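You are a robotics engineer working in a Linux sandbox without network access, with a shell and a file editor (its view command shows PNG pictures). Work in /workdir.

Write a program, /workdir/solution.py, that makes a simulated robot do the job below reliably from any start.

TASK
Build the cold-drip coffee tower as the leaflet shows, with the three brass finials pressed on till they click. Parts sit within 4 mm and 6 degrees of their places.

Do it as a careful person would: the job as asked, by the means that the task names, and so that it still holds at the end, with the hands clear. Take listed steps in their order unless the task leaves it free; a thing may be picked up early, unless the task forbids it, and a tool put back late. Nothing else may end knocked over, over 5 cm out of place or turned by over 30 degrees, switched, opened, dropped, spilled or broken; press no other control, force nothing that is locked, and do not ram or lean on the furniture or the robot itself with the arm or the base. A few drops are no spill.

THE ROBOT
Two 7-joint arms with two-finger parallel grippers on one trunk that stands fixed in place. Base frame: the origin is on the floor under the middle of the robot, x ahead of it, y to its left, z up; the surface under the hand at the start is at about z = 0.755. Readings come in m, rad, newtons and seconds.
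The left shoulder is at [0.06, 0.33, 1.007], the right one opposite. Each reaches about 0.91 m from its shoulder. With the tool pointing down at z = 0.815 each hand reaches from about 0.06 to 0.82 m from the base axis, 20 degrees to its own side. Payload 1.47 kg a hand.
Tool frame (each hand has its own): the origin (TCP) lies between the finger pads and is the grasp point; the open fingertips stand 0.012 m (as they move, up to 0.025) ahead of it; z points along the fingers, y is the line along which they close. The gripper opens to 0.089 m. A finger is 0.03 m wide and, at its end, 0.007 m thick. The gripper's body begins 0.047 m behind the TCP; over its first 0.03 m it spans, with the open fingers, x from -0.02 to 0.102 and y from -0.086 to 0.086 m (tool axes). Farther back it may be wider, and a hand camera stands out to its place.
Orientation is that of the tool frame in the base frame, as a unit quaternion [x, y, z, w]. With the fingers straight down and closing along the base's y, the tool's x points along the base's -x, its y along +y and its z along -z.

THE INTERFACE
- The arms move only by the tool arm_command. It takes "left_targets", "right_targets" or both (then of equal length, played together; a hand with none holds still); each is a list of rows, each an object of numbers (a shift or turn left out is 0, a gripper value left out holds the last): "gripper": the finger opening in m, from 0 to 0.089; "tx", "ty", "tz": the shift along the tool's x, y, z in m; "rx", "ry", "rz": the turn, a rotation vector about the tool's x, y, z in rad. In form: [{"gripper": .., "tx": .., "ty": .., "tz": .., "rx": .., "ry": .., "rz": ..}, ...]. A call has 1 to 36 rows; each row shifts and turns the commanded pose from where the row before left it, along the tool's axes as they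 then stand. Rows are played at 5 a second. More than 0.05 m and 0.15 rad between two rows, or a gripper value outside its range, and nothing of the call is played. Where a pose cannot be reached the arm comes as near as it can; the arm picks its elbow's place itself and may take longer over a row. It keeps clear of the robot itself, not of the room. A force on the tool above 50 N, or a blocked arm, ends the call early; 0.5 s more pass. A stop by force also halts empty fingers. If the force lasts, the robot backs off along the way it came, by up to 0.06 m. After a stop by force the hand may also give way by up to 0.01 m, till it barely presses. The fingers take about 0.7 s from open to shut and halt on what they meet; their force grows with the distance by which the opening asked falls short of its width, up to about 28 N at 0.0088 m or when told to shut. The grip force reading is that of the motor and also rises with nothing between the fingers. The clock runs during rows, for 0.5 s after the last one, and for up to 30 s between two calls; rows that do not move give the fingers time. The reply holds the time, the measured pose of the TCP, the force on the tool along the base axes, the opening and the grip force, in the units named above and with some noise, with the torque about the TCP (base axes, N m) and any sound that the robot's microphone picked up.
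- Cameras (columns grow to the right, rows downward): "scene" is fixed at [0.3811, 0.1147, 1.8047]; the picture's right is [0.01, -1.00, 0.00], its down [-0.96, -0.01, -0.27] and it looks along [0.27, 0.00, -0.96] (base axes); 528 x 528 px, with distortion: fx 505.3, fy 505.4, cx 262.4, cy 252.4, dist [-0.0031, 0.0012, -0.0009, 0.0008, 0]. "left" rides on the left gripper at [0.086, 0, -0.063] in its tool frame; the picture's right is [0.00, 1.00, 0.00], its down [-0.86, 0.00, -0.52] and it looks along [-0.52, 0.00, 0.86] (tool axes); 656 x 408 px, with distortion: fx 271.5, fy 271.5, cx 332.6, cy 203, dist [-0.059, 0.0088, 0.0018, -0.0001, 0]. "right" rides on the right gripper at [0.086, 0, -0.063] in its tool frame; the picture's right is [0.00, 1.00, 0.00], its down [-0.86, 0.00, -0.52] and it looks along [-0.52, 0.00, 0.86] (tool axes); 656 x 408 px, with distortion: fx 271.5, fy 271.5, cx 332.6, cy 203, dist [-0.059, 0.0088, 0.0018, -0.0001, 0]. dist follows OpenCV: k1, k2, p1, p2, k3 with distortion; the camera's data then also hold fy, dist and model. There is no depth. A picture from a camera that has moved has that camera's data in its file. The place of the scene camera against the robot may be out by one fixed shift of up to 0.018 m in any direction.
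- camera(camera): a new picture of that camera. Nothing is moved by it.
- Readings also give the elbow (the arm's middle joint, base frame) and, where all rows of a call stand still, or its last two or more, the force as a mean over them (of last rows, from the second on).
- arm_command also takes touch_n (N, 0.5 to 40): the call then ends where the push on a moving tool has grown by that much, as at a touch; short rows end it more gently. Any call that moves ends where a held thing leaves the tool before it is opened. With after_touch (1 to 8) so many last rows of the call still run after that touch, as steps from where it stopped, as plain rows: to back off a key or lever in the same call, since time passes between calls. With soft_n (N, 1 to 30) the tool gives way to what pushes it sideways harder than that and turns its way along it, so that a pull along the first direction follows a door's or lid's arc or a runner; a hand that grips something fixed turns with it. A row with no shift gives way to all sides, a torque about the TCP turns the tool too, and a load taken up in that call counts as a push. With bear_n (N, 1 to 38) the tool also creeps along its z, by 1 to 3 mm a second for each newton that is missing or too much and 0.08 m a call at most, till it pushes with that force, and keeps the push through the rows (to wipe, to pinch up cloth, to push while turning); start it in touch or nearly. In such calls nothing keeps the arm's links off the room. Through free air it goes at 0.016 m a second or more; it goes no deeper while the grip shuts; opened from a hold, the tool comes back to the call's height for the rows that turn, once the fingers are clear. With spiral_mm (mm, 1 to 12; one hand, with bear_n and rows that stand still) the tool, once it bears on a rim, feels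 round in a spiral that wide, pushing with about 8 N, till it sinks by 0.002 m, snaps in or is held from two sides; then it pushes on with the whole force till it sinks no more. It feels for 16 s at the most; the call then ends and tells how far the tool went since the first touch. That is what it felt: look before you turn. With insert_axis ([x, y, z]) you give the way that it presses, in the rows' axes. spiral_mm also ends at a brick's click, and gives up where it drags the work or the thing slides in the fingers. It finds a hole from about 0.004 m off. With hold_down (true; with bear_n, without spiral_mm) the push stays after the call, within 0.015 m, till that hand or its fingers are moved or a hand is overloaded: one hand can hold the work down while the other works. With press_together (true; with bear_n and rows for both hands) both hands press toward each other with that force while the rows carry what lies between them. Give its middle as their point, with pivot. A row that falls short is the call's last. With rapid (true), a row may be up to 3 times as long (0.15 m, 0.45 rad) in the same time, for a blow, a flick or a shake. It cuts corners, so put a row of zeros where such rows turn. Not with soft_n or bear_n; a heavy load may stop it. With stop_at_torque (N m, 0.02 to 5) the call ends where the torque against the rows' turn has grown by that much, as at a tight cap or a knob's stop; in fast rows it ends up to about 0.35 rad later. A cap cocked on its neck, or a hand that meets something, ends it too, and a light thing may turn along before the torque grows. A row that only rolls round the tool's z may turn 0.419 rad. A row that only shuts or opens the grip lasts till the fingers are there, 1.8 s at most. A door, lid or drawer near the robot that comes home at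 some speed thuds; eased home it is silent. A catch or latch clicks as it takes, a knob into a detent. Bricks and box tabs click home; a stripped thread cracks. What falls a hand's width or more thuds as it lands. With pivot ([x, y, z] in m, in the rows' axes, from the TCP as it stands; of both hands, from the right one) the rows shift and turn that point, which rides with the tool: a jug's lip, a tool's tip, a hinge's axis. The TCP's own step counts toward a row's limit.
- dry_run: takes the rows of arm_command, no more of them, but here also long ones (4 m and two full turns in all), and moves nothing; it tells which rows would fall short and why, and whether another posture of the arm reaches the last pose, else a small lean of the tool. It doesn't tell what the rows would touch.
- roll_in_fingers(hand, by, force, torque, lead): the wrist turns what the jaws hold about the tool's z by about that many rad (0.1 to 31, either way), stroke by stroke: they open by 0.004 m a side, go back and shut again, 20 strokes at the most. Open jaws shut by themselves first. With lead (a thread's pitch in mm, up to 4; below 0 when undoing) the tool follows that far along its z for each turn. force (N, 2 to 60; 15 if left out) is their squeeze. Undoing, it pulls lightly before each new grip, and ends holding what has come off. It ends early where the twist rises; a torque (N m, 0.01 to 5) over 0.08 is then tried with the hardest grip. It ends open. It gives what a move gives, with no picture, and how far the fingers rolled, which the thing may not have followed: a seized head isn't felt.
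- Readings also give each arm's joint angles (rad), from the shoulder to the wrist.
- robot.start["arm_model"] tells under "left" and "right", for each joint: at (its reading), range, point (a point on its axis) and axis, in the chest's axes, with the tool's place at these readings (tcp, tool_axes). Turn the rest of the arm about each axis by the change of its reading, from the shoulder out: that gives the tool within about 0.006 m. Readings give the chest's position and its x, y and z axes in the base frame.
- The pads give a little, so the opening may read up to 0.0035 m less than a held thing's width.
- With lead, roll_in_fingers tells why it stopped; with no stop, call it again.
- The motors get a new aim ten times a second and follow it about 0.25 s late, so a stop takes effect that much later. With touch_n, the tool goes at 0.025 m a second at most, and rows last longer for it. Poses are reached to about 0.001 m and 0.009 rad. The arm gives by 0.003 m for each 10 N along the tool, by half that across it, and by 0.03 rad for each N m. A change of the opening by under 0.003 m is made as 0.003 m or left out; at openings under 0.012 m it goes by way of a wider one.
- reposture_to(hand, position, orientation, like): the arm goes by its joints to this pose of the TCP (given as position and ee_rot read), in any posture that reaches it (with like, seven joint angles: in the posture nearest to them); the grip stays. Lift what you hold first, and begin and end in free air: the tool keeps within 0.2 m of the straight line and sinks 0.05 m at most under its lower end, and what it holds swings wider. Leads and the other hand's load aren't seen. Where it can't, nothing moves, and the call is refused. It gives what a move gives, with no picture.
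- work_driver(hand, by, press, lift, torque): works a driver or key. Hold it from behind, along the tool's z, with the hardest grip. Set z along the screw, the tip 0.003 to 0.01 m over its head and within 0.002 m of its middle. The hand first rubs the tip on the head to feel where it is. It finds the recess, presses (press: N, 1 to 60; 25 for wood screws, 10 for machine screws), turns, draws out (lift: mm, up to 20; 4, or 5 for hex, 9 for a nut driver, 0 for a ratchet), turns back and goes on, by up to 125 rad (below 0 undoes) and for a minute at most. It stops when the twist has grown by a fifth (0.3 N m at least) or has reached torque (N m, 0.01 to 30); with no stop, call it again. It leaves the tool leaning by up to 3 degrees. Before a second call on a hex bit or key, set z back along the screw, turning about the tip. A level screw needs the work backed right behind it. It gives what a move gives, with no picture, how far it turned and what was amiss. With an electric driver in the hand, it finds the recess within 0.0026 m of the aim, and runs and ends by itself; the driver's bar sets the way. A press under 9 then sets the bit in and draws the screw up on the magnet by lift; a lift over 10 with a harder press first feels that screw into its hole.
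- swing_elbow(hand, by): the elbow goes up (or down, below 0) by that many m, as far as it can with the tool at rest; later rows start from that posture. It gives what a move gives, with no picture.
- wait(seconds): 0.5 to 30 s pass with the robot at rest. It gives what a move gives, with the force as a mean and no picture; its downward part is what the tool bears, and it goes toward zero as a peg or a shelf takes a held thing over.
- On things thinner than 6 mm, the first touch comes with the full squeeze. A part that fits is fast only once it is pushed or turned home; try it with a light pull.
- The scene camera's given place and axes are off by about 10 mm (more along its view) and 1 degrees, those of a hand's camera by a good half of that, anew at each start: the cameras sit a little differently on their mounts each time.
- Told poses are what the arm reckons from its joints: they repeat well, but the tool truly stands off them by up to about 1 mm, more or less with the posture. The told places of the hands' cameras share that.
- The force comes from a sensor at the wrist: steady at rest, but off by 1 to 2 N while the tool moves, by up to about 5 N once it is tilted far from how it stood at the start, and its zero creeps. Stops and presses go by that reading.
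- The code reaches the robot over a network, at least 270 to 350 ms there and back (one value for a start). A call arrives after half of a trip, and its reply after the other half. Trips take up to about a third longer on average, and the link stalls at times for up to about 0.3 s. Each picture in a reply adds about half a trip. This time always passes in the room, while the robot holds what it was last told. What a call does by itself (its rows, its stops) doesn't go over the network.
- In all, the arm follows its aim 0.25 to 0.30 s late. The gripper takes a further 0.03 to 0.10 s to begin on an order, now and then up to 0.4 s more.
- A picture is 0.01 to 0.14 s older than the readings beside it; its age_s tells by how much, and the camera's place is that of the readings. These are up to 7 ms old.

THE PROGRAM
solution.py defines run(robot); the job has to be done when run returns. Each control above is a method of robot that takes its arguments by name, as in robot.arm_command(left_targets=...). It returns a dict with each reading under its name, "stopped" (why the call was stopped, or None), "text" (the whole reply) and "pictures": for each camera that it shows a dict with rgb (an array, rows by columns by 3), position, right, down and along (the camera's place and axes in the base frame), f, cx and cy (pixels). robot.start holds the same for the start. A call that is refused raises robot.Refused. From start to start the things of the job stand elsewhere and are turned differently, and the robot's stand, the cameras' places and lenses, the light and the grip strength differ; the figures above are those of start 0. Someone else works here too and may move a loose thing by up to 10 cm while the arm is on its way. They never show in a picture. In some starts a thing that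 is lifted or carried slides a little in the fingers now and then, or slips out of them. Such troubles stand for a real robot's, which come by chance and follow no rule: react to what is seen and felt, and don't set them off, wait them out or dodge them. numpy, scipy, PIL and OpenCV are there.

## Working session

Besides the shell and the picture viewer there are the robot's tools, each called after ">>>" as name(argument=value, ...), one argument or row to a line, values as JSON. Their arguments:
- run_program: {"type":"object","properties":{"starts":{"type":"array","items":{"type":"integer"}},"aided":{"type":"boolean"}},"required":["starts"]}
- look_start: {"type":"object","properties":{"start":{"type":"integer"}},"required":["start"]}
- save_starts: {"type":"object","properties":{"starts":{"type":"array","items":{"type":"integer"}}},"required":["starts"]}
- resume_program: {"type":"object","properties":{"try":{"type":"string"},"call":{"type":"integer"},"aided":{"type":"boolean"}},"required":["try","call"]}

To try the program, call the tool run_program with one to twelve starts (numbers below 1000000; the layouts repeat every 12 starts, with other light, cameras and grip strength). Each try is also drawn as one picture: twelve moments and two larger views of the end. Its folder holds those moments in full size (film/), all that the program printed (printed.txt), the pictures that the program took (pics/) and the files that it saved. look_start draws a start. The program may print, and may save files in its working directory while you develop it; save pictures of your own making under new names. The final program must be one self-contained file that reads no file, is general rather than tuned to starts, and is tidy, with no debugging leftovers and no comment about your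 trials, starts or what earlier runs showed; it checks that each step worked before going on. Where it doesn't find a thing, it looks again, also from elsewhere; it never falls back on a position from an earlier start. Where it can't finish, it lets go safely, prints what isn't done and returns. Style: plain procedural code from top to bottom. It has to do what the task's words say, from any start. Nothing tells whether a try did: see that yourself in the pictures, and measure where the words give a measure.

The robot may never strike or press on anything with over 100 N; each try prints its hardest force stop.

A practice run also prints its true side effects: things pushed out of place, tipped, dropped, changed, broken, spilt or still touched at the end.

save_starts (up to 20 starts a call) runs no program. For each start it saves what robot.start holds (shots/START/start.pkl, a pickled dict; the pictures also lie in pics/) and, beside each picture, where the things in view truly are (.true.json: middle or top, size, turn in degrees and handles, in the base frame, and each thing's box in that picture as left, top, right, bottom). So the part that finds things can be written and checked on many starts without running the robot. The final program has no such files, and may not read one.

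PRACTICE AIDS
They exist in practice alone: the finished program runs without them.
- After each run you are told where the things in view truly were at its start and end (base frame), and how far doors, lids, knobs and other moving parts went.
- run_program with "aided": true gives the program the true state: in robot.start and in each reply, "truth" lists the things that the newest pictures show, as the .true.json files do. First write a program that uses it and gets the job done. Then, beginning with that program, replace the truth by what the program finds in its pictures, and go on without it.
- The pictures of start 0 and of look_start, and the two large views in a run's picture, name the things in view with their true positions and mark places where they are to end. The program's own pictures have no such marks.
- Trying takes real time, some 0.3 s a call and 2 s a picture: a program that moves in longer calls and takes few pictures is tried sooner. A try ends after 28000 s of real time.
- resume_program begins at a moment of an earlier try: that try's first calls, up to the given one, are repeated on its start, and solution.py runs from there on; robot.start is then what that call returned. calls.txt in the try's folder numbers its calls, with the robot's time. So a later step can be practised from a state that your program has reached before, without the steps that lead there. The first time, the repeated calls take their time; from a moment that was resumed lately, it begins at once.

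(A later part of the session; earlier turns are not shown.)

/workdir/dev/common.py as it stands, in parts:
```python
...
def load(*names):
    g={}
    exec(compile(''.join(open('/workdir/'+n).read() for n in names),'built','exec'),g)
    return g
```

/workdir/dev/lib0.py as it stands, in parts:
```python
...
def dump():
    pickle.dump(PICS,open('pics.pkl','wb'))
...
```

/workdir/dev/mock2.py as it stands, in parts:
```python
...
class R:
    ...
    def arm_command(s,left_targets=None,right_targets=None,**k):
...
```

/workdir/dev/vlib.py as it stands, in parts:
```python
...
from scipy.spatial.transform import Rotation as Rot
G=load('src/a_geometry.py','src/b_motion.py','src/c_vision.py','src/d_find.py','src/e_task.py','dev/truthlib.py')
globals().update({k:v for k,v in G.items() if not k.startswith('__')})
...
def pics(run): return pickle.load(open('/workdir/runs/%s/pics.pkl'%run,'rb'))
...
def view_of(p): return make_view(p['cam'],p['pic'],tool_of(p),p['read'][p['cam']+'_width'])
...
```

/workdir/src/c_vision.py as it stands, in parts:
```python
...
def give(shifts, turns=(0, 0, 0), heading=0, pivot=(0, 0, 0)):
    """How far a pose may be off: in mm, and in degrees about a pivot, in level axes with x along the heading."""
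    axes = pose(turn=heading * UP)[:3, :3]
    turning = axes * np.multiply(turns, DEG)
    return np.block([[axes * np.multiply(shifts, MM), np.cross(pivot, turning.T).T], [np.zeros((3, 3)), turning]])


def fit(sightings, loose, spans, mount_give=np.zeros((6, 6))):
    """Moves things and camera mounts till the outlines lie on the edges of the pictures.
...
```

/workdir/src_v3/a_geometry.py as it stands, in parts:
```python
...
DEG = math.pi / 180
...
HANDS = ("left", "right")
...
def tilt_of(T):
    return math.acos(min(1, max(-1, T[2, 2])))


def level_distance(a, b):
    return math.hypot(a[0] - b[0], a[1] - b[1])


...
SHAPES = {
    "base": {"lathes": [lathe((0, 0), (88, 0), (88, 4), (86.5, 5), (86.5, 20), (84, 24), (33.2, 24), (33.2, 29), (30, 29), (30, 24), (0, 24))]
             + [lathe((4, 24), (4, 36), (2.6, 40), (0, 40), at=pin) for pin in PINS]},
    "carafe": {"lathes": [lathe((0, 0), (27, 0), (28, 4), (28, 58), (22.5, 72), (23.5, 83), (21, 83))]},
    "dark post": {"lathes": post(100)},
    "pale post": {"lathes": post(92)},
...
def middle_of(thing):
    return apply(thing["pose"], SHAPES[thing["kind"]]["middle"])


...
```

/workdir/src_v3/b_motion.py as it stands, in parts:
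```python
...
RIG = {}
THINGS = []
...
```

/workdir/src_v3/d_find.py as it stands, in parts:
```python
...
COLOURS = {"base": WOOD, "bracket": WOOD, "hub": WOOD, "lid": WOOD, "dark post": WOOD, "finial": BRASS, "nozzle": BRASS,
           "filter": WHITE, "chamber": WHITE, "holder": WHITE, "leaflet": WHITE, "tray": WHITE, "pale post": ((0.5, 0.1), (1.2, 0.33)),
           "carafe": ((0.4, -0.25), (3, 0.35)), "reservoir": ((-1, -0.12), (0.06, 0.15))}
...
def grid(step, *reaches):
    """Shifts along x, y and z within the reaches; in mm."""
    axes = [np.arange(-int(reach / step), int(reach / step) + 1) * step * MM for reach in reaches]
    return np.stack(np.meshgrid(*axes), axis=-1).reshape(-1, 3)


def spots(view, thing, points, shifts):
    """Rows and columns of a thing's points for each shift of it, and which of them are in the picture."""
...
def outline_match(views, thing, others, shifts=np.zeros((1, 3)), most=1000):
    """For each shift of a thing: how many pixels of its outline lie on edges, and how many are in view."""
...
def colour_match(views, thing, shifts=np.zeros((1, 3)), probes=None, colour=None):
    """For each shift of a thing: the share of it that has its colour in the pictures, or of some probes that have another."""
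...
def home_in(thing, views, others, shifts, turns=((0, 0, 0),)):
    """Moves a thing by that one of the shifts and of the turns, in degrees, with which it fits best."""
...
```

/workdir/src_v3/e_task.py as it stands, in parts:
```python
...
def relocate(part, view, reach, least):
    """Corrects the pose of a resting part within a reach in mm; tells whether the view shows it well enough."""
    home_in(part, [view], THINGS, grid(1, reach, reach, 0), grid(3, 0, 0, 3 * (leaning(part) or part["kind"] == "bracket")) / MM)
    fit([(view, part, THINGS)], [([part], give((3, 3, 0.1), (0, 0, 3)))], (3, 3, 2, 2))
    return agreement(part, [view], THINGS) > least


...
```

View /workdir/v/ev.png

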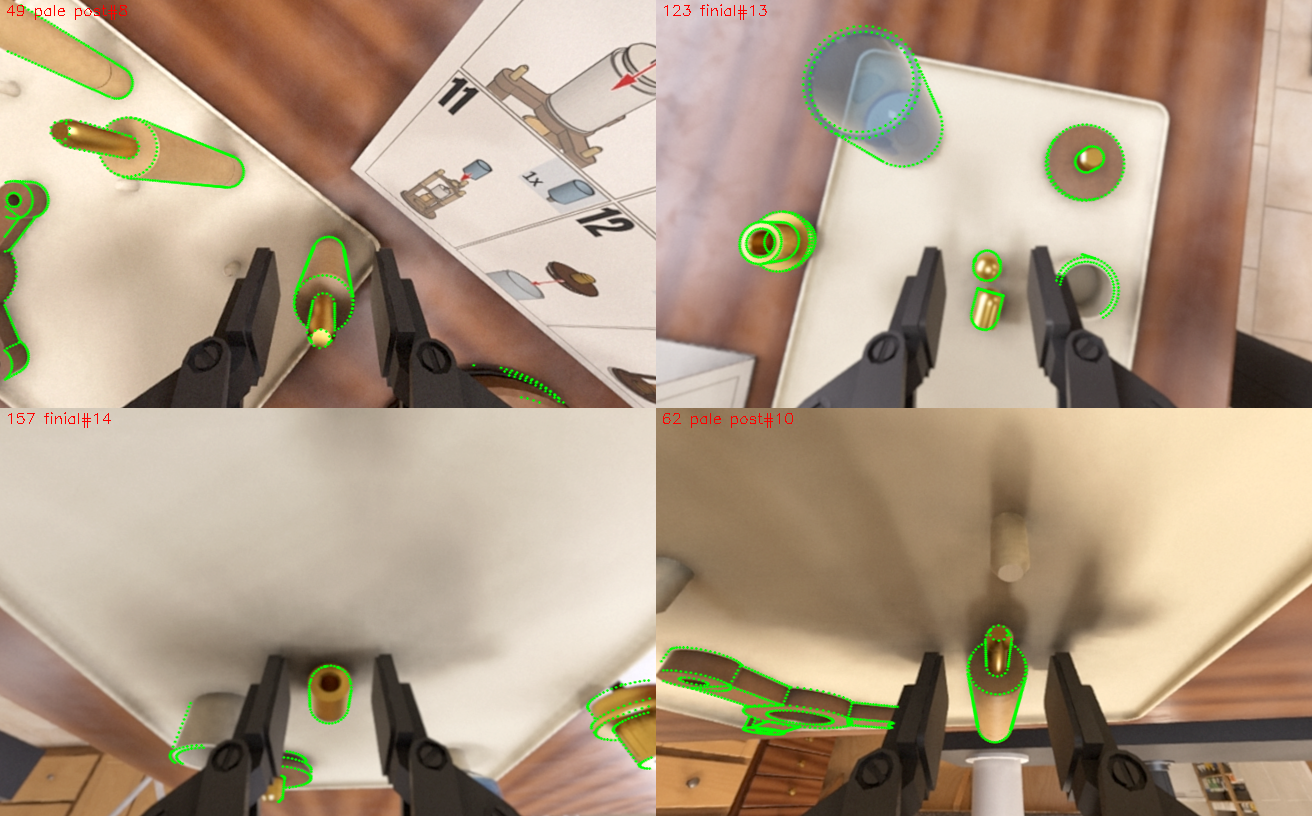

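```bash
cd /workdir/dev; cat > r2.py <<'E'
"outline-only and colour scores of all relocate and sits views"
from vlib import *
import re
out=[]
for run in sys.argv[2:]:
    run=os.path.basename(run)
    P=pics(run); log=open('/workdir/runs/%s/log.txt'%run).read().splitlines()
    for i,l in enumerate(log):
        m=re.search(r'  (relocate) (\w+)',l) or re.search(r'  (sits) .*?(True|False)',l)
        if not m: continue
        j=i-1
        while ' pic ' not in log[j]: j-=1
        k=int(log[j].split()[-1]); p=P[k]
        for h in HANDS: RIG[h]={'mount':[q for q in P if q['cam']==h][-1]['mount']}
        THINGS[:]=[dict(t) for t in p['things']]
        kind=p['tag'].split(' ',1)[1].split('#')[0]
        v=view_of(p)
        if m[1]=='relocate':
            c=[t for t,tw in zip(THINGS,p['tower']) if t['kind']==kind and not tw]
            part=min(c,key=lambda t:level_distance(middle_of(t),v['tool'][:3,3]))
            relocate(part,v,7,0.3)
        else:
            if k+1>=len(P): continue
            nxt=[t for t,tw in zip(P[k+1]['things'],P[k+1]['tower']) if t['kind']==kind and tw]
            c=[t for t,tw in zip(THINGS,p['tower']) if t['kind']==kind and not tw]
            if not nxt or not c or m[2]=='False': continue
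            part=min(c,key=lambda t:level_distance(middle_of(t),v['tool'][:3,3]))
            part['pose']=min(nxt,key=lambda t:level_distance(middle_of(t),v['tool'][:3,3])+abs(middle_of(t)[2]-middle_of(part)[2]+.03))['pose']
            home_in(part,[v],THINGS,grid(1,5,5,0)); fit([(v,part,THINGS)],[([part],give((2,2,1.5),(1,1,1)))],(5,4,3,2,2))
        ma,sh=outline_match([v],part,THINGS)
        rows,cols,ins=spots(v,part,SHAPES[kind]['probes'],np.zeros((1,3)))
        out.append(dict(run=run,k=k,what=m[1],ok=m[2],kind=kind,outline=float(ma[0]/(sh[0]+40)),shown=float(sh[0]),colour=float(colour_match([v],part)[0]),tones=v['tones'][rows,cols][ins],lean=tilt_of(part['pose'])/DEG))
pickle.dump(out,open(sys.argv[1],'wb'))
E
export OMP_NUM_THREADS=1; (python r2.py /tmp/r2a.pkl ../runs/010_start20* ../runs/008_* &  python r2.py /tmp/r2b.pkl ../runs/010_start21* ../runs/009_* ; wait) 2>&1 | tail; cat > r3.py <<'E'
import pickle,numpy as np
np.set_printoptions(precision=2,suppress=True,linewidth=200)
D=pickle.load(open('/tmp/r2a.pkl','rb'))+pickle.load(open('/tmp/r2b.pkl','rb'))
for what in ('relocate','sits'):
  for kind in dict.fromkeys(d['kind'] for d in D):
    S=[d for d in D if d['kind']==kind and d['what']==what and d['ok']=='True']
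    if S: print(what,kind,len(S),'outline',np.sort([d['outline'] for d in S])[:5],'colour',np.sort([d['colour'] for d in S])[:5],'tones',np.percentile([np.median(d['tones'],axis=0) for d in S],[0,5,50,95,100],axis=0).T.tolist().__repr__()[:0],np.percentile([np.median(d['tones'],axis=0) for d in S],[0,50,100],axis=0).T.ravel())
for d in D:
    if d['ok']=='False' or d['outline']<.4: print(d['run'][4:],d['k'],d['what'],d['ok'],d['kind'],'%.2f %.0f col %.2f'%(d['outline'],d['shown'],d['colour']),np.median(d['tones'],axis=0),round(d['lean']))
E
python r3.py
```

```text
relocate carafe 46 outline [0.45 0.53 0.53 0.56 0.56] colour [0.67 0.7  0.73 0.77 0.77] tones  [0.57 0.8  1.24 0.03 0.1  0.2 ]
relocate dark post 143 outline [0.45 0.47 0.54 0.55 0.56] colour [0.6  0.6  0.6  0.67 0.67] tones  [ 0.54  0.66  1.04 -0.07  0.01  0.08]
relocate bracket 83 outline [0.43 0.44 0.46 0.47 0.48] colour [0.7  0.87 0.9  0.9  0.9 ] tones  [ 0.33  0.57  0.73 -0.11 -0.04  0.02]
relocate chamber 45 outline [0.46 0.51 0.52 0.54 0.55] colour [0.61 0.83 0.83 0.9  0.9 ] tones  [-0.05  0.11  0.19 -0.05  0.01  0.04]
relocate filter 52 outline [0.28 0.29 0.3  0.31 0.31] colour [0.87 0.97 0.97 0.97 0.97] tones  [-0.03  0.11  0.28 -0.05  0.    0.07]
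relocate pale post 126 outline [0.53 0.54 0.54 0.55 0.55] colour [0.1  0.23 0.27 0.3  0.3 ] tones  [0.56 0.76 1.04 0.08 0.14 0.24]
relocate finial 122 outline [0.28 0.32 0.32 0.34 0.35] colour [0.77 0.77 0.8  0.8  0.8 ] tones  [0.91 1.26 1.46 0.42 0.59 0.72]
relocate nozzle 44 outline [0.49 0.5  0.52 0.55 0.59] colour [0.5  0.57 0.73 0.73 0.77] tones  [0.65 1.37 1.64 0.28 0.58 0.68]
relocate reservoir 28 outline [0.62 0.64 0.64 0.64 0.65] colour [0.55 0.63 0.67 0.7  0.73] tones  [-0.27 -0.15  0.01 -0.06  0.04  0.1 ]
relocate lid 36 outline [0.52 0.58 0.62 0.65 0.65] colour [0.5  0.67 0.73 0.73 0.73] tones  [ 0.35  0.6   0.82 -0.1  -0.03  0.1 ]
sits carafe 22 outline [0.27 0.5  0.55 0.57 0.57] colour [0.73 0.83 0.87 0.9  0.9 ] tones  [0.89 1.18 1.36 0.05 0.21 0.3 ]
sits dark post 66 outline [0.48 0.49 0.49 0.5  0.5 ] colour [0.53 0.7  0.73 0.77 0.77] tones  [ 0.71  0.88  1.04 -0.09 -0.03  0.04]
sits bracket 36 outline [0.51 0.53 0.54 0.54 0.54] colour [0.87 0.9  0.9  0.9  0.9 ] tones  [ 0.43  0.53  0.67 -0.09 -0.04  0.02]
sits chamber 19 outline [0.65 0.66 0.71 0.71 0.71] colour [0.33 0.6  0.67 0.7  0.7 ] tones  [-0.04  0.14  0.19 -0.08 -0.01  0.04]
sits filter 18 outline [0.55 0.55 0.56 0.59 0.61] colour [0.8  0.9  0.93 0.97 0.97] tones  [ 0.    0.14  0.18 -0.07 -0.    0.03]
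sits pale post 52 outline [0.54 0.54 0.56 0.56 0.57] colour [0.6  0.7  0.77 0.77 0.77] tones  [0.53 0.65 0.81 0.11 0.15 0.2 ]
sits finial 46 outline [0.39 0.41 0.42 0.43 0.43] colour [0.77 0.77 0.77 0.8  0.8 ] tones  [1.04 1.25 1.49 0.48 0.53 0.65]
sits nozzle 14 outline [0.59 0.6  0.6  0.62 0.64] colour [0.17 0.3  0.33 0.7  0.77] tones  [0.11 1.33 1.54 0.12 0.53 0.6 ]
sits reservoir 14 outline [0.58 0.61 0.61 0.62 0.63] colour [0.47 0.5  0.5  0.5  0.5 ] tones  [-0.31 -0.04  0.06 -0.1   0.02  0.07]
start204 49 relocate False pale post 0.57 503 col 0.10 [0.7  0.05] 0
start204 64 relocate False pale post 0.61 501 col 0.07 [0.71 0.06] 0
start204 118 relocate True finial 0.32 88 col 0.80 [1.03 0.46] 0
start204 123 relocate False finial 0.32 90 col 0.80 [1.06 0.48] 0
start204 127 relocate True finial 0.32 90 col 0.77 [1.08 0.43] 0
start204 128 relocate True finial 0.37 145 col 0.93 [1.13 0.5 ] 0
start204 133 relocate False finial 0.38 146 col 0.70 [1.41 0.31] 78
start204 157 relocate False finial 0.52 157 col 0.93 [1.41 0.65] 90
start204 181 relocate False finial 0.54 161 col 0.93 [1.41 0.66] 90
start204 205 relocate False finial 0.54 159 col 0.93 [1.41 0.64] 90
start204 229 relocate False finial 0.53 155 col 0.93 [1.43 0.64] 90
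start204 253 relocate False finial 0.56 159 col 0.93 [1.41 0.65] 90
start204 277 relocate False finial 0.53 161 col 0.93 [1.42 0.64] 90
start204 301 relocate False finial 0.51 161 col 0.93 [1.42 0.66] 90
start204 325 relocate False finial 0.55 158 col 0.93 [1.42 0.66] 90
start204 349 relocate False finial 0.54 162 col 0.93 [1.42 0.65] 90
start208 20 relocate False carafe 0.05 790 col 0.27 [0.29 0.08] 0
start209 62 relocate False pale post 0.63 506 col 0.87 [0.85 0.16] 90
start209 67 relocate False pale post 0.51 505 col 0.93 [0.85 0.16] 90
start209 72 relocate False pale post 0.58 502 col 0.90 [0.85 0.17] 90
start209 77 relocate False pale post 0.60 494 col 0.90 [0.87 0.17] 90
start209 82 relocate False pale post 0.56 501 col 0.87 [0.88 0.17] 90
start209 87 relocate False pale post 0.54 500 col 0.90 [0.88 0.17] 90
start209 92 relocate False pale post 0.56 502 col 0.90 [0.87 0.17] 90
start209 97 relocate False pale post 0.54 505 col 0.87 [0.87 0.17] 90
start209 102 relocate False pale post 0.55 495 col 0.87 [0.86 0.18] 90
start10 10 relocate False carafe 0.08 785 col 0.23 [0.27 0.06] 0
start3 30 relocate False chamber 0.03 689 col 1.00 [0.11 0.03] 0
start210 68 relocate True finial 0.36 88 col 0.93 [1.26 0.63] 0
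start210 86 relocate True finial 0.28 132 col 0.77 [1.4  0.57] 89
start212 12 sits True carafe 0.27 602 col 0.87 [0.92 0.05] 0
start214 75 relocate False finial 0.28 90 col 0.73 [0.77 0.43] 0
start214 79 relocate True finial 0.40 89 col 0.83 [1.12 0.55] 0
start215 54 relocate True finial 0.36 90 col 0.90 [1.09 0.57] 0
start215 59 relocate True finial 0.35 89 col 0.87 [1.09 0.56] 0
start215 67 sits True finial 0.39 120 col 0.97 [1.29 0.54] 0
start101 77 relocate True filter 0.36 287 col 1.00 [ 0.17 -0.  ] 0
start101 78 relocate True filter 0.29 403 col 1.00 [0.17 0.  ] 0
start101 111 relocate True filter 0.36 290 col 1.00 [ 0.17 -0.  ] 0
start101 112 relocate True filter 0.31 416 col 0.97 [ 0.17 -0.  ] 0
start101 134 relocate False filter 0.19 20 col 0.00 [-0.48 -0.09] 103
start101 156 relocate True filter 0.37 286 col 1.00 [ 0.17 -0.  ] 0
start101 157 relocate True filter 0.31 413 col 0.97 [0.16 0.  ] 0
start101 179 relocate True filter 0.36 289 col 1.00 [ 0.17 -0.01] 0
start101 180 relocate True filter 0.30 416 col 0.97 [0.17 0.  ] 0
start101 202 relocate True filter 0.36 287 col 0.97 [0.17 0.  ] 0
start101 203 relocate True filter 0.28 400 col 0.97 [ 0.17 -0.01] 0
start102 57 relocate False pale post 0.72 651 col 0.10 [0.71 0.08] 0
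start102 74 relocate True finial 0.34 88 col 0.90 [1.06 0.5 ] 0
start102 79 relocate True finial 0.38 88 col 0.83 [1.09 0.48] 0
start103 69 relocate True finial 0.39 110 col 0.93 [1.25 0.52] 0
start104 134 relocate False chamber 0.10 424 col 0.37 [ 0.54 -0.08] 91
start105 154 relocate False pale post 0.25 345 col 0.77 [0.77 0.18] 91
```

```bash
cd /workdir; python - <<'E'
s=open('src/d_find.py').read()
s=s.replace('"pale post": ((0.5, 0.1), (1.2, 0.33))','"pale post": ((0.45, 0.05), (1.2, 0.33))')
open('src/d_find.py','w').write(s)
E
cd dev; export OMP_NUM_THREADS=1; (python s3.py 010_start204 > /tmp/a.txt 2>&1 & python s3.py 010_start214 > /tmp/b.txt 2>&1; wait; python s3.py 010_start208 > /tmp/c.txt 2>&1); cat /tmp/a.txt /tmp/b.txt /tmp/c.txt | sed 's/np.float64//g'
```

```text
Still running in the background as job /tmp/bash_jobs.1000/0415130c82cb (pid 6196).
```

```bash
cd /workdir/dev; cat > f1.py <<'E'
import re,glob,numpy as np
rows=[]
for f in sorted(glob.glob('/workdir/runs/00[789]*/log.txt')+glob.glob('/workdir/runs/010*/log.txt')):
    L=open(f).read().splitlines()
    for i,l in enumerate(L):
        m=re.search(r'  press (\w+) calls (\d+)',l)
        if not m: continue
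        seq=[]
        for x in L[i-int(m[2]):i]:
            g=re.search(r'arm_com (\w) (\d+) \[([^\]]*)\] \[([^\]]*)\] F \[([^\]]*)\].*sag \[[^\]]*\] ?(.*)',x)
            if g: seq.append((g[1],int(g[2]),np.array(g[3].split(),float),np.array(g[4].split(),float),np.array(g[5].split(),float),g[6].strip()))
        k=[j for j,s in enumerate(seq) if 'snap' in s[5]]
        if not k: print(f[14:-8],'no snap in press',len(seq)); continue
        k=k[0]; j=k-1; F=[]
        while j>=0 and seq[j][1]==4 and seq[j][4][2]>1: F.insert(0,seq[j][4][2]); j-=1
        if len(F)<2: print(f[14:-8],'short',F); continue
        s=seq[k-1]; sh=np.array([60,330 if s[0]=='l' else -330]); r=np.linalg.norm(s[2][:2]-sh); out=np.degrees(np.arctan2(*(s[2][:2]-sh)[::-1]))
        print('%-13s %s r %3.0f rel %4.0f tilt %4.1f  last %4.1f  slope %.2f'%(f[14:-8],s[0],r,s[3][0]-out,s[3][1],F[-1],np.median(np.diff(F)[:6])/3))
E
python f1.py
```

```text
008_start10   l r 704 rel   -0 tilt 25.1  last 14.3  slope 0.90
008_start10   r r 707 rel    0 tilt 31.5  last 17.0  slope 0.87
008_start10   l r 597 rel   -0 tilt  7.4  last 21.3  slope 1.17
008_start3    r r 692 rel   -0 tilt 24.6  last 12.1  slope 0.93
008_start3    r r 583 rel    0 tilt  7.0  last 20.2  slope 1.13
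008_start3    r r 627 rel   -0 tilt 12.9  last 16.7  slope 1.10
009_start100  r r 738 rel    0 tilt 30.8  last 10.3  slope 0.80
009_start100  r r 627 rel   -0 tilt 12.7  last 12.6  slope 1.03
009_start102  r r 775 rel    0 tilt 37.3  last 13.7  slope 0.78
009_start102  l r 597 rel   -0 tilt  6.9  last 14.8  slope 1.17
009_start102  r r 674 rel    0 tilt 18.8  last 12.5  slope 0.90
009_start103  r r 675 rel   -0 tilt 24.6  last 12.3  slope 0.93
009_start103  r r 566 rel    0 tilt  6.4  last 11.5  slope 1.18
009_start103  r r 608 rel   -0 tilt 13.0  last 19.7  slope 1.07
010_start204  r r 795 rel    0 tilt 42.8  last 10.6  slope 0.73
010_start204  l r 618 rel   -0 tilt 13.0  last 20.3  slope 1.10
010_start205  r r 741 rel   -0 tilt 31.6  last 20.1  slope 0.77
010_start205  r r 695 rel   -0 tilt 25.1  last 14.3  slope 0.85
010_start205  r r 630 rel    0 tilt 12.7  last 10.3  slope 1.10
010_start206  r r 702 rel   -0 tilt 25.4  last 19.9  slope 0.90
010_start206  r r 655 rel   -0 tilt 19.1  last 18.9  slope 1.00
010_start206  r r 591 rel    0 tilt  6.7  last 14.6  slope 1.10
010_start207  r r 692 rel   -0 tilt 25.0  last 14.5  slope 0.85
010_start207  r r 581 rel    0 tilt  7.0  last 18.7  slope 1.18
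010_start207  r r 627 rel   -0 tilt 12.5  last 14.4  slope 1.13
010_start208  r r 739 rel    0 tilt 30.8  last 11.6  slope 0.87
010_start208  r r 629 rel   -0 tilt 13.2  last 23.1  slope 1.05
010_start208  r r 687 rel    0 tilt 25.0  last 12.4  slope 0.93
010_start210  r r 776 rel   -0 tilt 38.3  last 25.4  slope 0.82
010_start210  l r 597 rel   -0 tilt  6.8  last 18.4  slope 1.18
010_start210  l r 618 rel    0 tilt 13.1  last 18.9  slope 1.22
010_start211  r r 675 rel   -0 tilt 25.3  last 16.5  slope 0.93
010_start211  r r 569 rel    0 tilt  0.9  last 23.2  slope 1.27
010_start211  r r 607 rel    0 tilt 13.2  last 19.4  slope 1.07
010_start212  r r 721 rel    0 tilt 31.6  last 18.1  slope 0.83
010_start212  r r 687 rel   -0 tilt 25.3  last 16.6  slope 0.90
010_start212  r r 612 rel   -0 tilt 13.2  last 19.9  slope 1.03
010_start213  r r 744 rel   -0 tilt 36.8  last 11.5  slope 0.90
010_start213  r r 638 rel    0 tilt 12.7  last 11.1  slope 1.17
010_start213  r r 704 rel    0 tilt 25.0  last 15.3  slope 0.95
010_start214  l r 704 rel   -0 tilt 25.3  last 19.7  slope 1.00
010_start214  r r 710 rel    0 tilt 25.8  last 24.1  slope 0.92
010_start214  l r 595 rel   -0 tilt  6.5  last 12.0  slope 1.18
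010_start215  r r 745 rel   -0 tilt 37.6  last 17.5  slope 0.80
010_start215  l r 548 rel    0 tilt  0.9  last 19.9  slope 1.25
010_start215  r r 638 rel   -0 tilt 12.8  last 18.3  slope 1.18
```

```bash
cat /tmp/bash_jobs.1000/0415130c82cb/stdout | cut -c1-900; cd /workdir; n=$(grep -n "blocked" runs/010_start214/log.txt | head -1 | cut -d: -f1); sed -n "$((n-20)),$((n+25))p" runs/010_start214/log.txt | cut -c1-200
```

```text
tour 0
  rec 4 0.38 left  37 s
  rec 18 0.5 left ['chamber', 'pale post'] 82 s
  rec 0 0.38 left ['chamber', 'pale post'] 83 s
  rec 2 0.43 left ['chamber', 'pale post'] 86 s
tour 0.05
  rec 0 0.38 left ['chamber', 'pale post'] 88 s
  rec 2 0.38 left [] 339 s
010_start204 True
true [('base', 0.76, 0.8, (0.29)), ('leafle', 0.62, 0.6, (0.31)), ('tray', 0.56, 0.61, (0.33)), ('tray', 0.52, 0.56, (0.28)), ('dark p', 0.74, 0.79, (0.19)), ('pale p', 0.72, 0.74, (0.16)), ('lid', 0.68, 0.73, (0.18)), ('dark p', 0.71, 0.75, (0.13)), ('dark p', 0.72, 0.71, (0.2)), ('carafe', 0.63, 0.64, (0.21)), ('filter', 0.59, 0.67, (0.1)), ('finial', 0.6, 0.74, (0.09)), ('pale p', 0.63, 0.67, (0.19)), ('finial', 0.58, 0.74, (0.09)), ('bracke', 0.6, 0.62, (0.2)), ('finial', 0.58, 0.73, (0.09)), ('bracke', 0.59, 0.6, (0.21)), ('nozzle', 0.53, 0.57, (0.21)), ('reserv', 0.53, 0.53, (0.16)), ('holder', 0.5, 0.52, (0.13)), ('pale p', 0.64, 0.42, (0.13)), ('chambe', 0.42, 0.43, (0.14))]
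tour 0
  rec 4 0.38 left  39 s
  rec 18 0.5 left ['dark post', 'pale post', 'pale post'] 92 s
  rec 0 0.38 left ['dark post', 'pale post', 'pale post'] 93 s
  rec 3 0.43 left ['dark post'] 97 s
tour 0.05
  rec 0 0.38 left ['dark post'] 98 s
  rec 1 0.38 left [] 467 s
010_start214 True
true [('base', 0.79, 0.83, (0.31)), ('leafle', 0.78, 0.83, (0.38)), ('tray', 0.62, 0.61, (0.29)), ('tray', 0.63, 0.69, (0.33)), ('finial', 0.75, 0.82, (0.1)), ('finial', 0.74, 0.83, (0.11)), ('dark p', 0.78, 0.8, (0.18)), ('finial', 0.74, 0.82, (0.09)), ('dark p', 0.78, 0.8, (0.14)), ('carafe', 0.7, 0.75, (0.25)), ('pale p', 0.74, 0.76, (0.18)), ('lid', 0.72, 0.76, (0.18)), ('filter', 0.64, 0.73, (0.11)), ('reserv', 0.64, 0.68, (0.2)), ('bracke', 0.62, 0.66, (0.21)), ('nozzle', 0.55, 0.59, (0.22)), ('bracke', 0.61, 0.66, (0.21)), ('chambe', 0.54, 0.58, (0.19)), ('holder', 0.51, 0.54, (0.15)), ('pale p', 0.52, 0.52, (0.15)), ('pale p', 0.48, 0.47, (0.14)), ('dark p', 0.71, 0.69, (0.14))]
tour 0
  rec 4 0.38 left  38 s
  rec 18 0.5 left ['pale post'] 89 s
  rec 0 0.38 left ['pale post'] 90 s
  rec 1 0.43 left ['pale post'] 91 s
tour 0.05
  rec 0 0.38 left ['pale post'] 93 s
  rec 1 0.38 left [] 114 s
010_start208 True
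true [('base', 0.78, 0.8, (0.29)), ('leafle', 0.69, 0.64, (0.34)), ('tray', 0.62, 0.65, (0.29)), ('tray', 0.58, 0.62, (0.34)), ('finial', 0.79, 0.79, (0.1)), ('lid', 0.78, 0.78, (0.2)), ('finial', 0.75, 0.76, (0.12)), ('filter', 0.72, 0.74, (0.12)), ('carafe', 0.71, 0.72, (0.23)), ('dark p', 0.72, 0.72, (0.15)), ('pale p', 0.7, 0.73, (0.16)), ('finial', 0.67, 0.7, (0.12)), ('pale p', 0.67, 0.7, (0.18)), ('nozzle', 0.65, 0.66, (0.22)), ('dark p', 0.63, 0.7, (0.17)), ('bracke', 0.6, 0.63, (0.17)), ('holder', 0.6, 0.61, (0.17)), ('dark p', 0.63, 0.65, (0.15)), ('reserv', 0.58, 0.62, (0.17)), ('bracke', 0.59, 0.62, (0.21)), ('chambe', 0.51, 0.54, (0.17)), ('pale p', (0.55), 0.42, (0.12))]
 619.2     arm_com r 2 [ 634.4   73.9 1023.9] [35.2 24.5] F [-0.7  0.4 -0.5] w 27.9 0.0 q [ 0.6  0.5  0.1  1.4 -0.   0.8  0. ] sag [-3.  4. -0.]   
 621.3     arm_com r 6 [ 634.    73.7 1066.5] [35.2 24.5] F [-0.7  0.2 -0.7] w 27.9 0.0 q [ 0.6  0.5  0.1  1.3 -0.   1.   0. ] sag [-3.  3.  1.]   
 621.3   pic 72
 621.3   sits finial#13 True ['a 0.56 off [-0.4  0.   0.3] tilt 0.5'] 
 623.9     arm_com r 4 [ 639.9   76.3 1072.3] [35.3 24. ] F [-0.6  0.3 -0.6] w 0.0 22.1 q [ 0.6  0.5  0.1  1.2 -0.   1.   0. ] sag [-3.  4. -0.]   
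 623.9   pic 73
 623.9   tower True a 0.70 seat moved [-0. -0.  0.] 
 628.0     arm_com r 12 [ 639.9   78.3 1046.8] [35.3 24. ] F [-0.6  0.4 -0.3] w 0.0 23.3 q [ 0.6  0.5  0.1  1.3 -0.   0.9  0. ] sag [-3.  4. -0.]  stopped in row 12 (right hand): the force on the tool
 629.6     arm_com r 4 [ 640.1   78.  1046.7] [35.3 24.2] F [-0.6  0.6  2.8] w 0.0 21.9 q [ 0.6  0.5  0.1  1.3 -0.   0.9  0. ] sag [-3.  4.  0.]   
 631.2     arm_com r 4 [ 640.3   78.2 1046.6] [35.3 24.4] F [-0.8  0.2  5.6] w 0.0 21.5 q [ 0.6  0.5  0.1  1.3 -0.   0.9  0. ] sag [-3.  4.  0.]   
 632.9     arm_com r 4 [ 640.2   78.3 1046.6] [35.3 24.6] F [-0.8  0.1  8.1] w 0.0 21.8 q [ 0.6  0.5  0.1  1.3 -0.   0.9  0. ] sag [-2.  4.  0.]   
 634.5     arm_com r 4 [ 640.9   78.1 1046.4] [35.3 24.9] F [-0.9  0.  10.9] w 0.0 21.9 q [ 0.6  0.5  0.1  1.3 -0.   0.9  0. ] sag [-3.  4.  0.]   
 636.1     arm_com r 4 [ 641.    78.5 1046.4] [35.3 25.1] F [-0.9 -0.2 13.6] w 0.0 21.6 q [ 0.6  0.5  0.1  1.3 -0.   0.9  0. ] sag [-3.  4.  1.]   
 637.8     arm_com r 4 [ 641.2   78.4 1046.3] [35.3 25.3] F [-1.  -0.1 16.3] w 0.0 22.2 q [ 0.6  0.5  0.1  1.3 -0.   0.9  0. ] sag [-4.  3.  0.]   
 639.4     arm_com r 4 [ 641.7   78.  1046.1] [35.2 25.6] F [-1.2 -0.2 18.9] w 0.0 22.3 q [ 0.6  0.5  0.1  1.3 -0.   0.9  0. ] sag [-3.  4.  1.]   
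 641.0     arm_com r 4 [ 641.8   78.3 1045.9] [35.2 25.7] F [-1.2 -0.1 21.2] w 0.0 22.1 q [ 0.6  0.5  0.1  1.3 -0.   0.9  0. ] sag [-3.  4.  1.]   
 642.7     arm_com r 4 [ 642.    78.6 1045.7] [35.2 26. ] F [-1.4 -0.4 23.4] w 0.0 21.6 q [ 0.6  0.5  0.1  1.3 -0.   0.9  0. ] sag [-4.  4.  1.]   
 644.3     arm_com r 4 [ 642.1   78.6 1045.7] [35.3 26.1] F [-1.8 -0.7 25.5] w 0.0 21.7 q [ 0.6  0.5  0.1  1.3 -0.   0.9  0. ] sag [-4.  4.  1.]   
 646.0     arm_com r 4 [ 641.7   78.4 1045.6] [35.2 26.3] F [-1.6 -0.6 28.2] w 0.0 21.6 q [ 0.6  0.5  0.1  1.3 -0.   0.9  0. ] sag [-4.  4.  0.]   
 647.6     arm_com r 4 [ 641.7   78.3 1045.6] [35.3 26.7] F [-1.5 -0.7 30.9] w 0.0 22.7 q [ 0.6  0.5  0.1  1.3 -0.   0.9  0. ] sag [-4.  4.  2.]   
 649.7     arm_com r 4 [ 642.7   78.5 1046.7] [35.3 26.8] F [-1.   0.6  2.2] w 0.0 22.2 q [ 0.6  0.5  0.1  1.3 -0.   0.9  0. ] sag [-4.  4.  0.]  stopped in row 4 (right hand): the arm was blocked; th
 649.7 !! finial#13 None stopped in row 4 (right hand): the arm was blocked; the commanded pose is now th
 651.1     arm_com r 3 [ 640.1   78.  1046.8] [35.2 24.1] F [-0.5  0.7  2.6] w 0.0 22.0 q [ 0.6  0.5  0.1  1.3 -0.   0.9  0. ] sag [-4.  4.  0.]   
 653.0     arm_com r 5 [ 640.1   77.6 1070.5] [35.1 24. ] F [-0.7  0.4 -0.7] w 0.0 22.6 q [ 0.6  0.5  0.1  1.2 -0.   1.   0. ] sag [-3.  4.  0.]   
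 655.0     arm_com r 4 [ 639.9   77.6 1071.5] [35.1 24. ] F [-0.8  0.4 -0.4] w 0.0 23.0 q [ 0.6  0.5  0.1  1.2 -0.   1.   0. ] sag [-3.  4.  0.]   
 655.0   pic 74
 655.0   tower True a 0.69 seat moved [0.1 0.  0. ] 
 658.9     arm_com r 12 [ 640.3   77.8 1046.7] [35.3 24. ] F [-0.5  0.3  0.4] w 0.0 21.6 q [ 0.6  0.5  0.1  1.3 -0.   0.9  0. ] sag [-3.  4. -0.]  stopped in row 11 (right hand): the force on the tool
 660.6     arm_com r 4 [ 640.4   77.9 1046.6] [35.3 24.1] F [-0.7  0.2  3.2] w 0.0 22.3 q [ 0.6  0.5  0.1  1.3 -0.   0.9  0. ] sag [-3.  5.  0.]   
 662.2     arm_com r 4 [ 640.4   77.8 1046.6] [35.3 24.4] F [-0.9  0.1  5.7] w 0.0 22.0 q [ 0.6  0.5  0.1  1.3 -0.   0.9  0. ] sag [-3.  4.  1.]   
 663.9     arm_com r 4 [ 640.6   77.8 1046.5] [35.2 24.6] F [-1.1  0.3  8.5] w 0.0 22.0 q [ 0.6  0.5  0.1  1.3 -0.   0.9  0. ] sag [-4.  4.  0.]   
 665.5     arm_com r 4 [ 640.4   78.  1046.5] [35.2 24.9] F [-0.9  0.1 11.2] w 0.0 21.9 q [ 0.6  0.5  0.1  1.3 -0.   0.9  0. ] sag [-3.  4.  0.]   
 667.2     arm_com r 4 [ 640.8   78.3 1046.4] [35.2 25. ] F [-1.  -0.1 13.5] w 0.0 22.6 q [ 0.6  0.5  0.1  1.3 -0.   0.9  0. ] sag [-3.  4.  1.]   
 668.8     arm_com r 4 [ 641.    77.8 1046.4] [35.2 25.2] F [-1.3  0.3 16.3] w 0.0 22.2 q [ 0.6  0.5  0.1  1.3 -0.   0.9  0. ] sag [-4.  4.  1.]   
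 670.4     arm_com r 4 [ 641.3   78.  1046.3] [35.2 25.4] F [-1.4  0.  19.1] w 0.0 21.5 q [ 0.6  0.5  0.1  1.3 -0.   0.9  0. ] sag [-4.  5.  0.]   
 672.1     arm_com r 4 [ 641.3   78.2 1046.3] [35.3 25.7] F [-1.5 -0.3 21.5] w 0.0 22.2 q [ 0.6  0.5  0.1  1.3 -0.   0.9  0. ] sag [-4.  4.  1.]   
 673.7     arm_com r 4 [ 641.2   78.  1046.2] [35.1 25.8] F [-1.5 -0.4 24.1] w 0.0 21.7 q [ 0.6  0.5  0.1  1.3 -0.   0.9  0. ] sag [-3.  4.  1.]   
 675.3     arm_com r 4 [ 641.5   78.6 1045.5] [35.2 26.1] F [-1.7 -0.5 25.9] w 0.0 22.2 q [ 0.6  0.5  0.1  1.3 -0.   0.9  0. ] sag [-3.  4.  1.] snap  
 677.4     arm_com r 6 [ 640.4   77.5 1046.3] [35.1 23.9] F [-0.6  0.5 -0.2] w 0.0 22.2 q [ 0.6  0.5  0.1  1.3 -0.   0.9  0. ] sag [-4.  5.  0.]   
 679.2     arm_com r 5 [ 640.5   76.8 1071.4] [35.1 24. ] F [-0.5  0.2 -0.4] w 0.0 22.9 q [ 0.6  0.5  0.1  1.2 -0.   1.   0. ] sag [-4.  4.  0.]   
 679.2   press True calls 36
 679.2 == finial#14 right open 39.0 pick [ 635. -204.  792.] [-40.  36.] place [ 629.  185. 1023.] [42. 36.] seat cost 1.1 4.0 s
 688.7     arm_com r 19 [ 633.9 -204.   862.3] [-39.9  36. ] F [-0.4  1.2  0. ] w 38.7 0.1 q [ 0.6  0.4 -0.2  2.  -0.9  0.6  1.7] sag [  8. -20.   1.]   
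 688.7   pic 75
 688.7   relocate False a 0.28 moved [-1.6  1.7 -0. ] 
 688.7 !! finial#14 not there, a 0.28 
```

```bash
cd /workdir; tail -50 solution.py; cat runs/011_start214/printed.txt | cut -c1-250; sed -n 228,236p runs/010_start214/calls.txt | cut -c1-200
```

```text
import numpy as np
from scipy.spatial.transform import Rotation
def show(tag, r):
    R = Rotation.from_quat(r["right_ee_rot"]).as_matrix()
    print(tag, r["time"], np.round(np.array(r["right_position"]) * 1000, 1), "tilt %.1f" % np.degrees(np.arctan2(R[2, 0], -R[2, 2])), r["right_contact_force"], r.get("heard"), r.get("stopped"), "|", [l for l in r["text"].splitlines() if ":" not in l[:22]][:3])
    return R
def run(robot):
    R = show("start", robot.start)
    down = (R.T @ [0, 0, -1.0]).tolist()
    for n, rows in ((12, 6), (20, 6), (28, 6), (38, 6), (38, 10), (38, 10)):
        try:
            R = show("bear %d" % n, robot.arm_command(right_targets=[{"tz": 0.0}] * rows, bear_n=n, insert_axis=down))
        except robot.Refused as e:
            print("refused", e); break
    R = show("wait", robot.wait(seconds=1))
    up = R.T @ [0, 0, 0.01]
    for k in range(4):
        R = show("up", robot.arm_command(right_targets=[dict(zip(("tx", "ty", "tz"), map(float, up)))] + [{"tz": 0.0}] * 2))
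start 628.0 [ 640.    78.2 1046.8] tilt 24.0 [-0.6, 0.4, -0.3] None stopped in row 12 (right hand): the force on the tool changed by as much as was asked; the commanded pose now lies on the row's line, as far along as the tool got | ["right joints al
bear 12 630.0 [ 640.4   78.2 1046.3] tilt 25.0 [-1.2, -0.1, 11.5] None None | ["right joints allow a turn about the tool's z of: [3.316, -3.316]"]
bear 20 632.0 [ 640.9   78.4 1046. ] tilt 25.6 [-1.1, -0.4, 19.6] None None | ["right joints allow a turn about the tool's z of: [3.316, -3.316]"]
bear 28 634.1 [ 641.6   78.6 1045.5] tilt 26.2 [-2.6, -1.2, 27.1] snap None | ["right joints allow a turn about the tool's z of: [3.316, -3.316]"]
bear 38 636.6 [ 642.9   79.7 1045.9] tilt 27.0 [-1.7, -0.4, 2.0] None stopped in row 6 (right hand): the arm was blocked; the commanded pose is now the measured one | ["right joints allow a turn about the tool's z of: [3.316, -3.316]", 'stopped in ro
bear 38 639.9 [ 646.2   81.4 1041.6] tilt 29.3 [-0.4, 0.5, -0.9] None stopped in row 10 (right hand): the arm was blocked; the commanded pose is now the measured one | ["right joints allow a turn about the tool's z of: [3.316, -3.316]", 'stopped in r
bear 38 642.8 [ 655.    86.1 1019.3] tilt 31.8 [0.3, 0.4, 29.1] None None | ["right joints allow a turn about the tool's z of: [3.491, -3.491]"]
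wait 644.6 [ 654.9   86.1 1019.2] tilt 31.8 [0.4, 0.4, 29.3] None None | []
up 646.0 [ 654.8   86.1 1019.2] tilt 31.6 [1.0, 1.4, 20.2] None None | ["right joints allow a turn about the tool's z of: [3.491, -3.491]"]
up 647.5 [ 653.5   85.9 1019.3] tilt 30.9 [1.4, 1.3, 11.9] None None | ["right joints allow a turn about the tool's z of: [3.491, -3.491]"]
up 648.9 [ 653.3   85.3 1019.6] tilt 30.1 [0.4, 1.1, 3.5] None None | ["right joints allow a turn about the tool's z of: [3.316, -3.491]"]
up 650.3 [ 652.5   86.  1026. ] tilt 29.7 [-0.7, 0.7, -0.5] None None | ["right joints allow a turn about the tool's z of: [3.316, -3.316]"]
228 621.3 s arm_command
229 621.6 s camera
230 623.9 s arm_command
231 624.2 s camera
232 628.0 s arm_command
233 629.6 s arm_command
234 631.2 s arm_command
235 632.9 s arm_command
236 634.5 s arm_command
```

```bash
cd /workdir; cat > solution.py <<'E'
import numpy as np
from scipy.spatial.transform import Rotation
def show(tag, r):
    R = Rotation.from_quat(r["right_ee_rot"]).as_matrix()
    print(tag, r["time"], np.round(np.array(r["right_position"]) * 1000, 1), "tilt %.1f" % np.degrees(np.arctan2(R[2, 0], -R[2, 2])), r["right_contact_force"], r.get("heard"), (r.get("stopped") or "")[:110])
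    return R
def run(robot):
    R0 = show("start", robot.start); p0 = np.array(robot.start["right_position"])
    row = lambda d: dict(zip(("tx", "ty", "tz"), map(float, R0.T @ [0, 0, -d])))
    still = {"tz": 0.0}
    def back(r):
        R = Rotation.from_quat(r["right_ee_rot"]).as_matrix(); p = np.array(r["right_position"])
        up = dict(zip(("tx", "ty", "tz"), map(float, R.T @ [0, 0, 0.008])))
        d = R.T @ (p0 - p); w = Rotation.from_matrix(R.T @ R0).as_rotvec()
        show(" back", robot.arm_command(right_targets=[up, dict(zip(("tx", "ty", "tz", "rx", "ry", "rz"), map(float, [*d, *w]))), still, still, row(0.004), row(0.004), still, still]))
    for d in (0.012, 0.02, 0.027, 0.034):
        show("load", robot.arm_command(right_targets=[row(0.008)] * 3 + [still] * 2))
        r = robot.arm_command(right_targets=[row(d), still, row(-d), still, still])
        show("shove %.3f" % d, r)
        if r.get("stopped"):
            back(r)
        else:
            show(" unload", robot.arm_command(right_targets=[row(-0.008)] * 3 + [still] * 2))
    robot.arm_command(right_targets=[row(-0.01)] * 4)
E
```

```text
(no output)
```

>>> resume_program(
  try="010_start214",
  call=232,
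)

```text
start 214: the program ran to its end; ended at 652 s after 13 calls; force stops 1, the hardest at 51 N; side effects: none; picture: runs/012_start214/film.png
truly, at the start (base frame, m): tower base middle [0.667, 0.132, 0.775], turned -87.0 degrees; dark post middle [0.679, 0.571, 0.822], turned -88.0 degrees; pale post middle [0.731, 0.521, 0.818], turned -88.0 degrees; dark post middle [0.684, 0.466, 0.822], turned -88.0 degrees; pale post middle [0.735, 0.423, 0.818], turned -88.0 degrees; dark post middle [0.688, 0.376, 0.822], turned -88.0 degrees; pale post middle [0.738, 0.333, 0.818], turned -88.0 degrees; tower bracket middle [0.58, 0.513, 0.765], turned -88.0 degrees; tower bracket middle [0.609, 0.396, 0.765], turned -28.0 degrees; amber carafe middle [0.719, -0.063, 0.801], turned -91.0 degrees; coffee chamber middle [0.717, -0.153, 0.794], turned -91.0 degrees; ceramic filter middle [0.584, -0.066, 0.793], turned -91.0 degrees; drip nozzle middle [0.499, -0.127, 0.775], turned -155.0 degrees; water reservoir middle [0.716, -0.243, 0.803], turned -91.0 degrees; reservoir lid middle [0.58, -0.246, 0.773], turned -91.0 degrees; brass finial middle [0.64, -0.107, 0.773], turned -91.0 degrees
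truly, at the end (base frame, m): tower base middle [0.667, 0.132, 0.775], turned -87.0 degrees; dark post middle [0.633, 0.187, 0.841], turned -141.0 degrees; pale post middle [0.633, 0.187, 0.947], turned -132.0 degrees; dark post middle [0.638, 0.075, 0.841], turned -102.0 degrees; pale post middle [0.638, 0.075, 0.947], turned -126.0 degrees; dark post middle [0.732, 0.136, 0.841], turned -74.0 degrees; pale post middle [0.732, 0.136, 0.947], turned -144.0 degrees; tower bracket middle [0.684, 0.134, 0.986], turned -87.0 degrees; tower bracket middle [0.66, 0.118, 0.884], turned 153.0 degrees; amber carafe middle [0.668, 0.133, 0.82], turned -34.0 degrees; coffee chamber middle [0.667, 0.133, 0.911], turned -24.0 degrees; ceramic filter middle [0.666, 0.132, 0.926], turned -126.0 degrees; drip nozzle middle [0.499, -0.127, 0.775], turned -155.0 degrees; water reservoir middle [0.716, -0.243, 0.803], turned -91.0 degrees; reservoir lid middle [0.58, -0.246, 0.773], turned -91.0 degrees; brass finial middle [0.732, 0.136, 1.004], turned -136.0 degrees
start 628.0 [ 640.    78.2 1046.8] tilt 24.0 [-0.6, 0.4, -0.3] None stopped in row 12 (right hand): the force on the tool changed by as much as was asked; the commanded pose now 
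load 629.8 [ 640.9   78.  1045.9] tilt 25.7 [-1.3, -0.4, 20.5] None 
shove 0.012 631.6 [ 641.2   78.2 1045.5] tilt 25.7 [-1.5, -0.4, 19.9] snap 
 unload 633.5 [ 639.9   77.5 1046.3] tilt 24.0 [-0.5, 0.5, -0.5] None 
load 635.3 [ 641.6   78.2 1045.4] tilt 25.7 [-1.3, -0.2, 19.6] None 
shove 0.020 637.1 [ 641.5   78.1 1045.4] tilt 25.7 [-1.6, -0.3, 19.7] None 
 unload 639.0 [ 640.1   77.8 1046.7] tilt 24.0 [-0.7, 0.5, -0.6] None 
load 640.8 [ 641.6   78.2 1045.4] tilt 25.7 [-1.4, -0.5, 19.8] None 
shove 0.027 642.6 [ 641.3   78.1 1045.4] tilt 25.7 [-1.4, -0.3, 19.6] None 
 unload 644.5 [ 640.1   77.8 1046.4] tilt 24.0 [-0.7, 0.4, -0.6] None 
load 646.3 [ 641.5   78.1 1045.4] tilt 25.7 [-1.5, -0.2, 19.7] None 
shove 0.034 647.6 [ 643.9   80.1 1045.9] tilt 28.1 [-0.8, 0.4, 1.5] None stopped in row 3 (right hand): the force on the tool passed its limit at 51 N (the readings are from after the
 back 650.1 [ 640.3   78.2 1045.6] tilt 24.0 [-0.6, 0.5, 0.0] None
```

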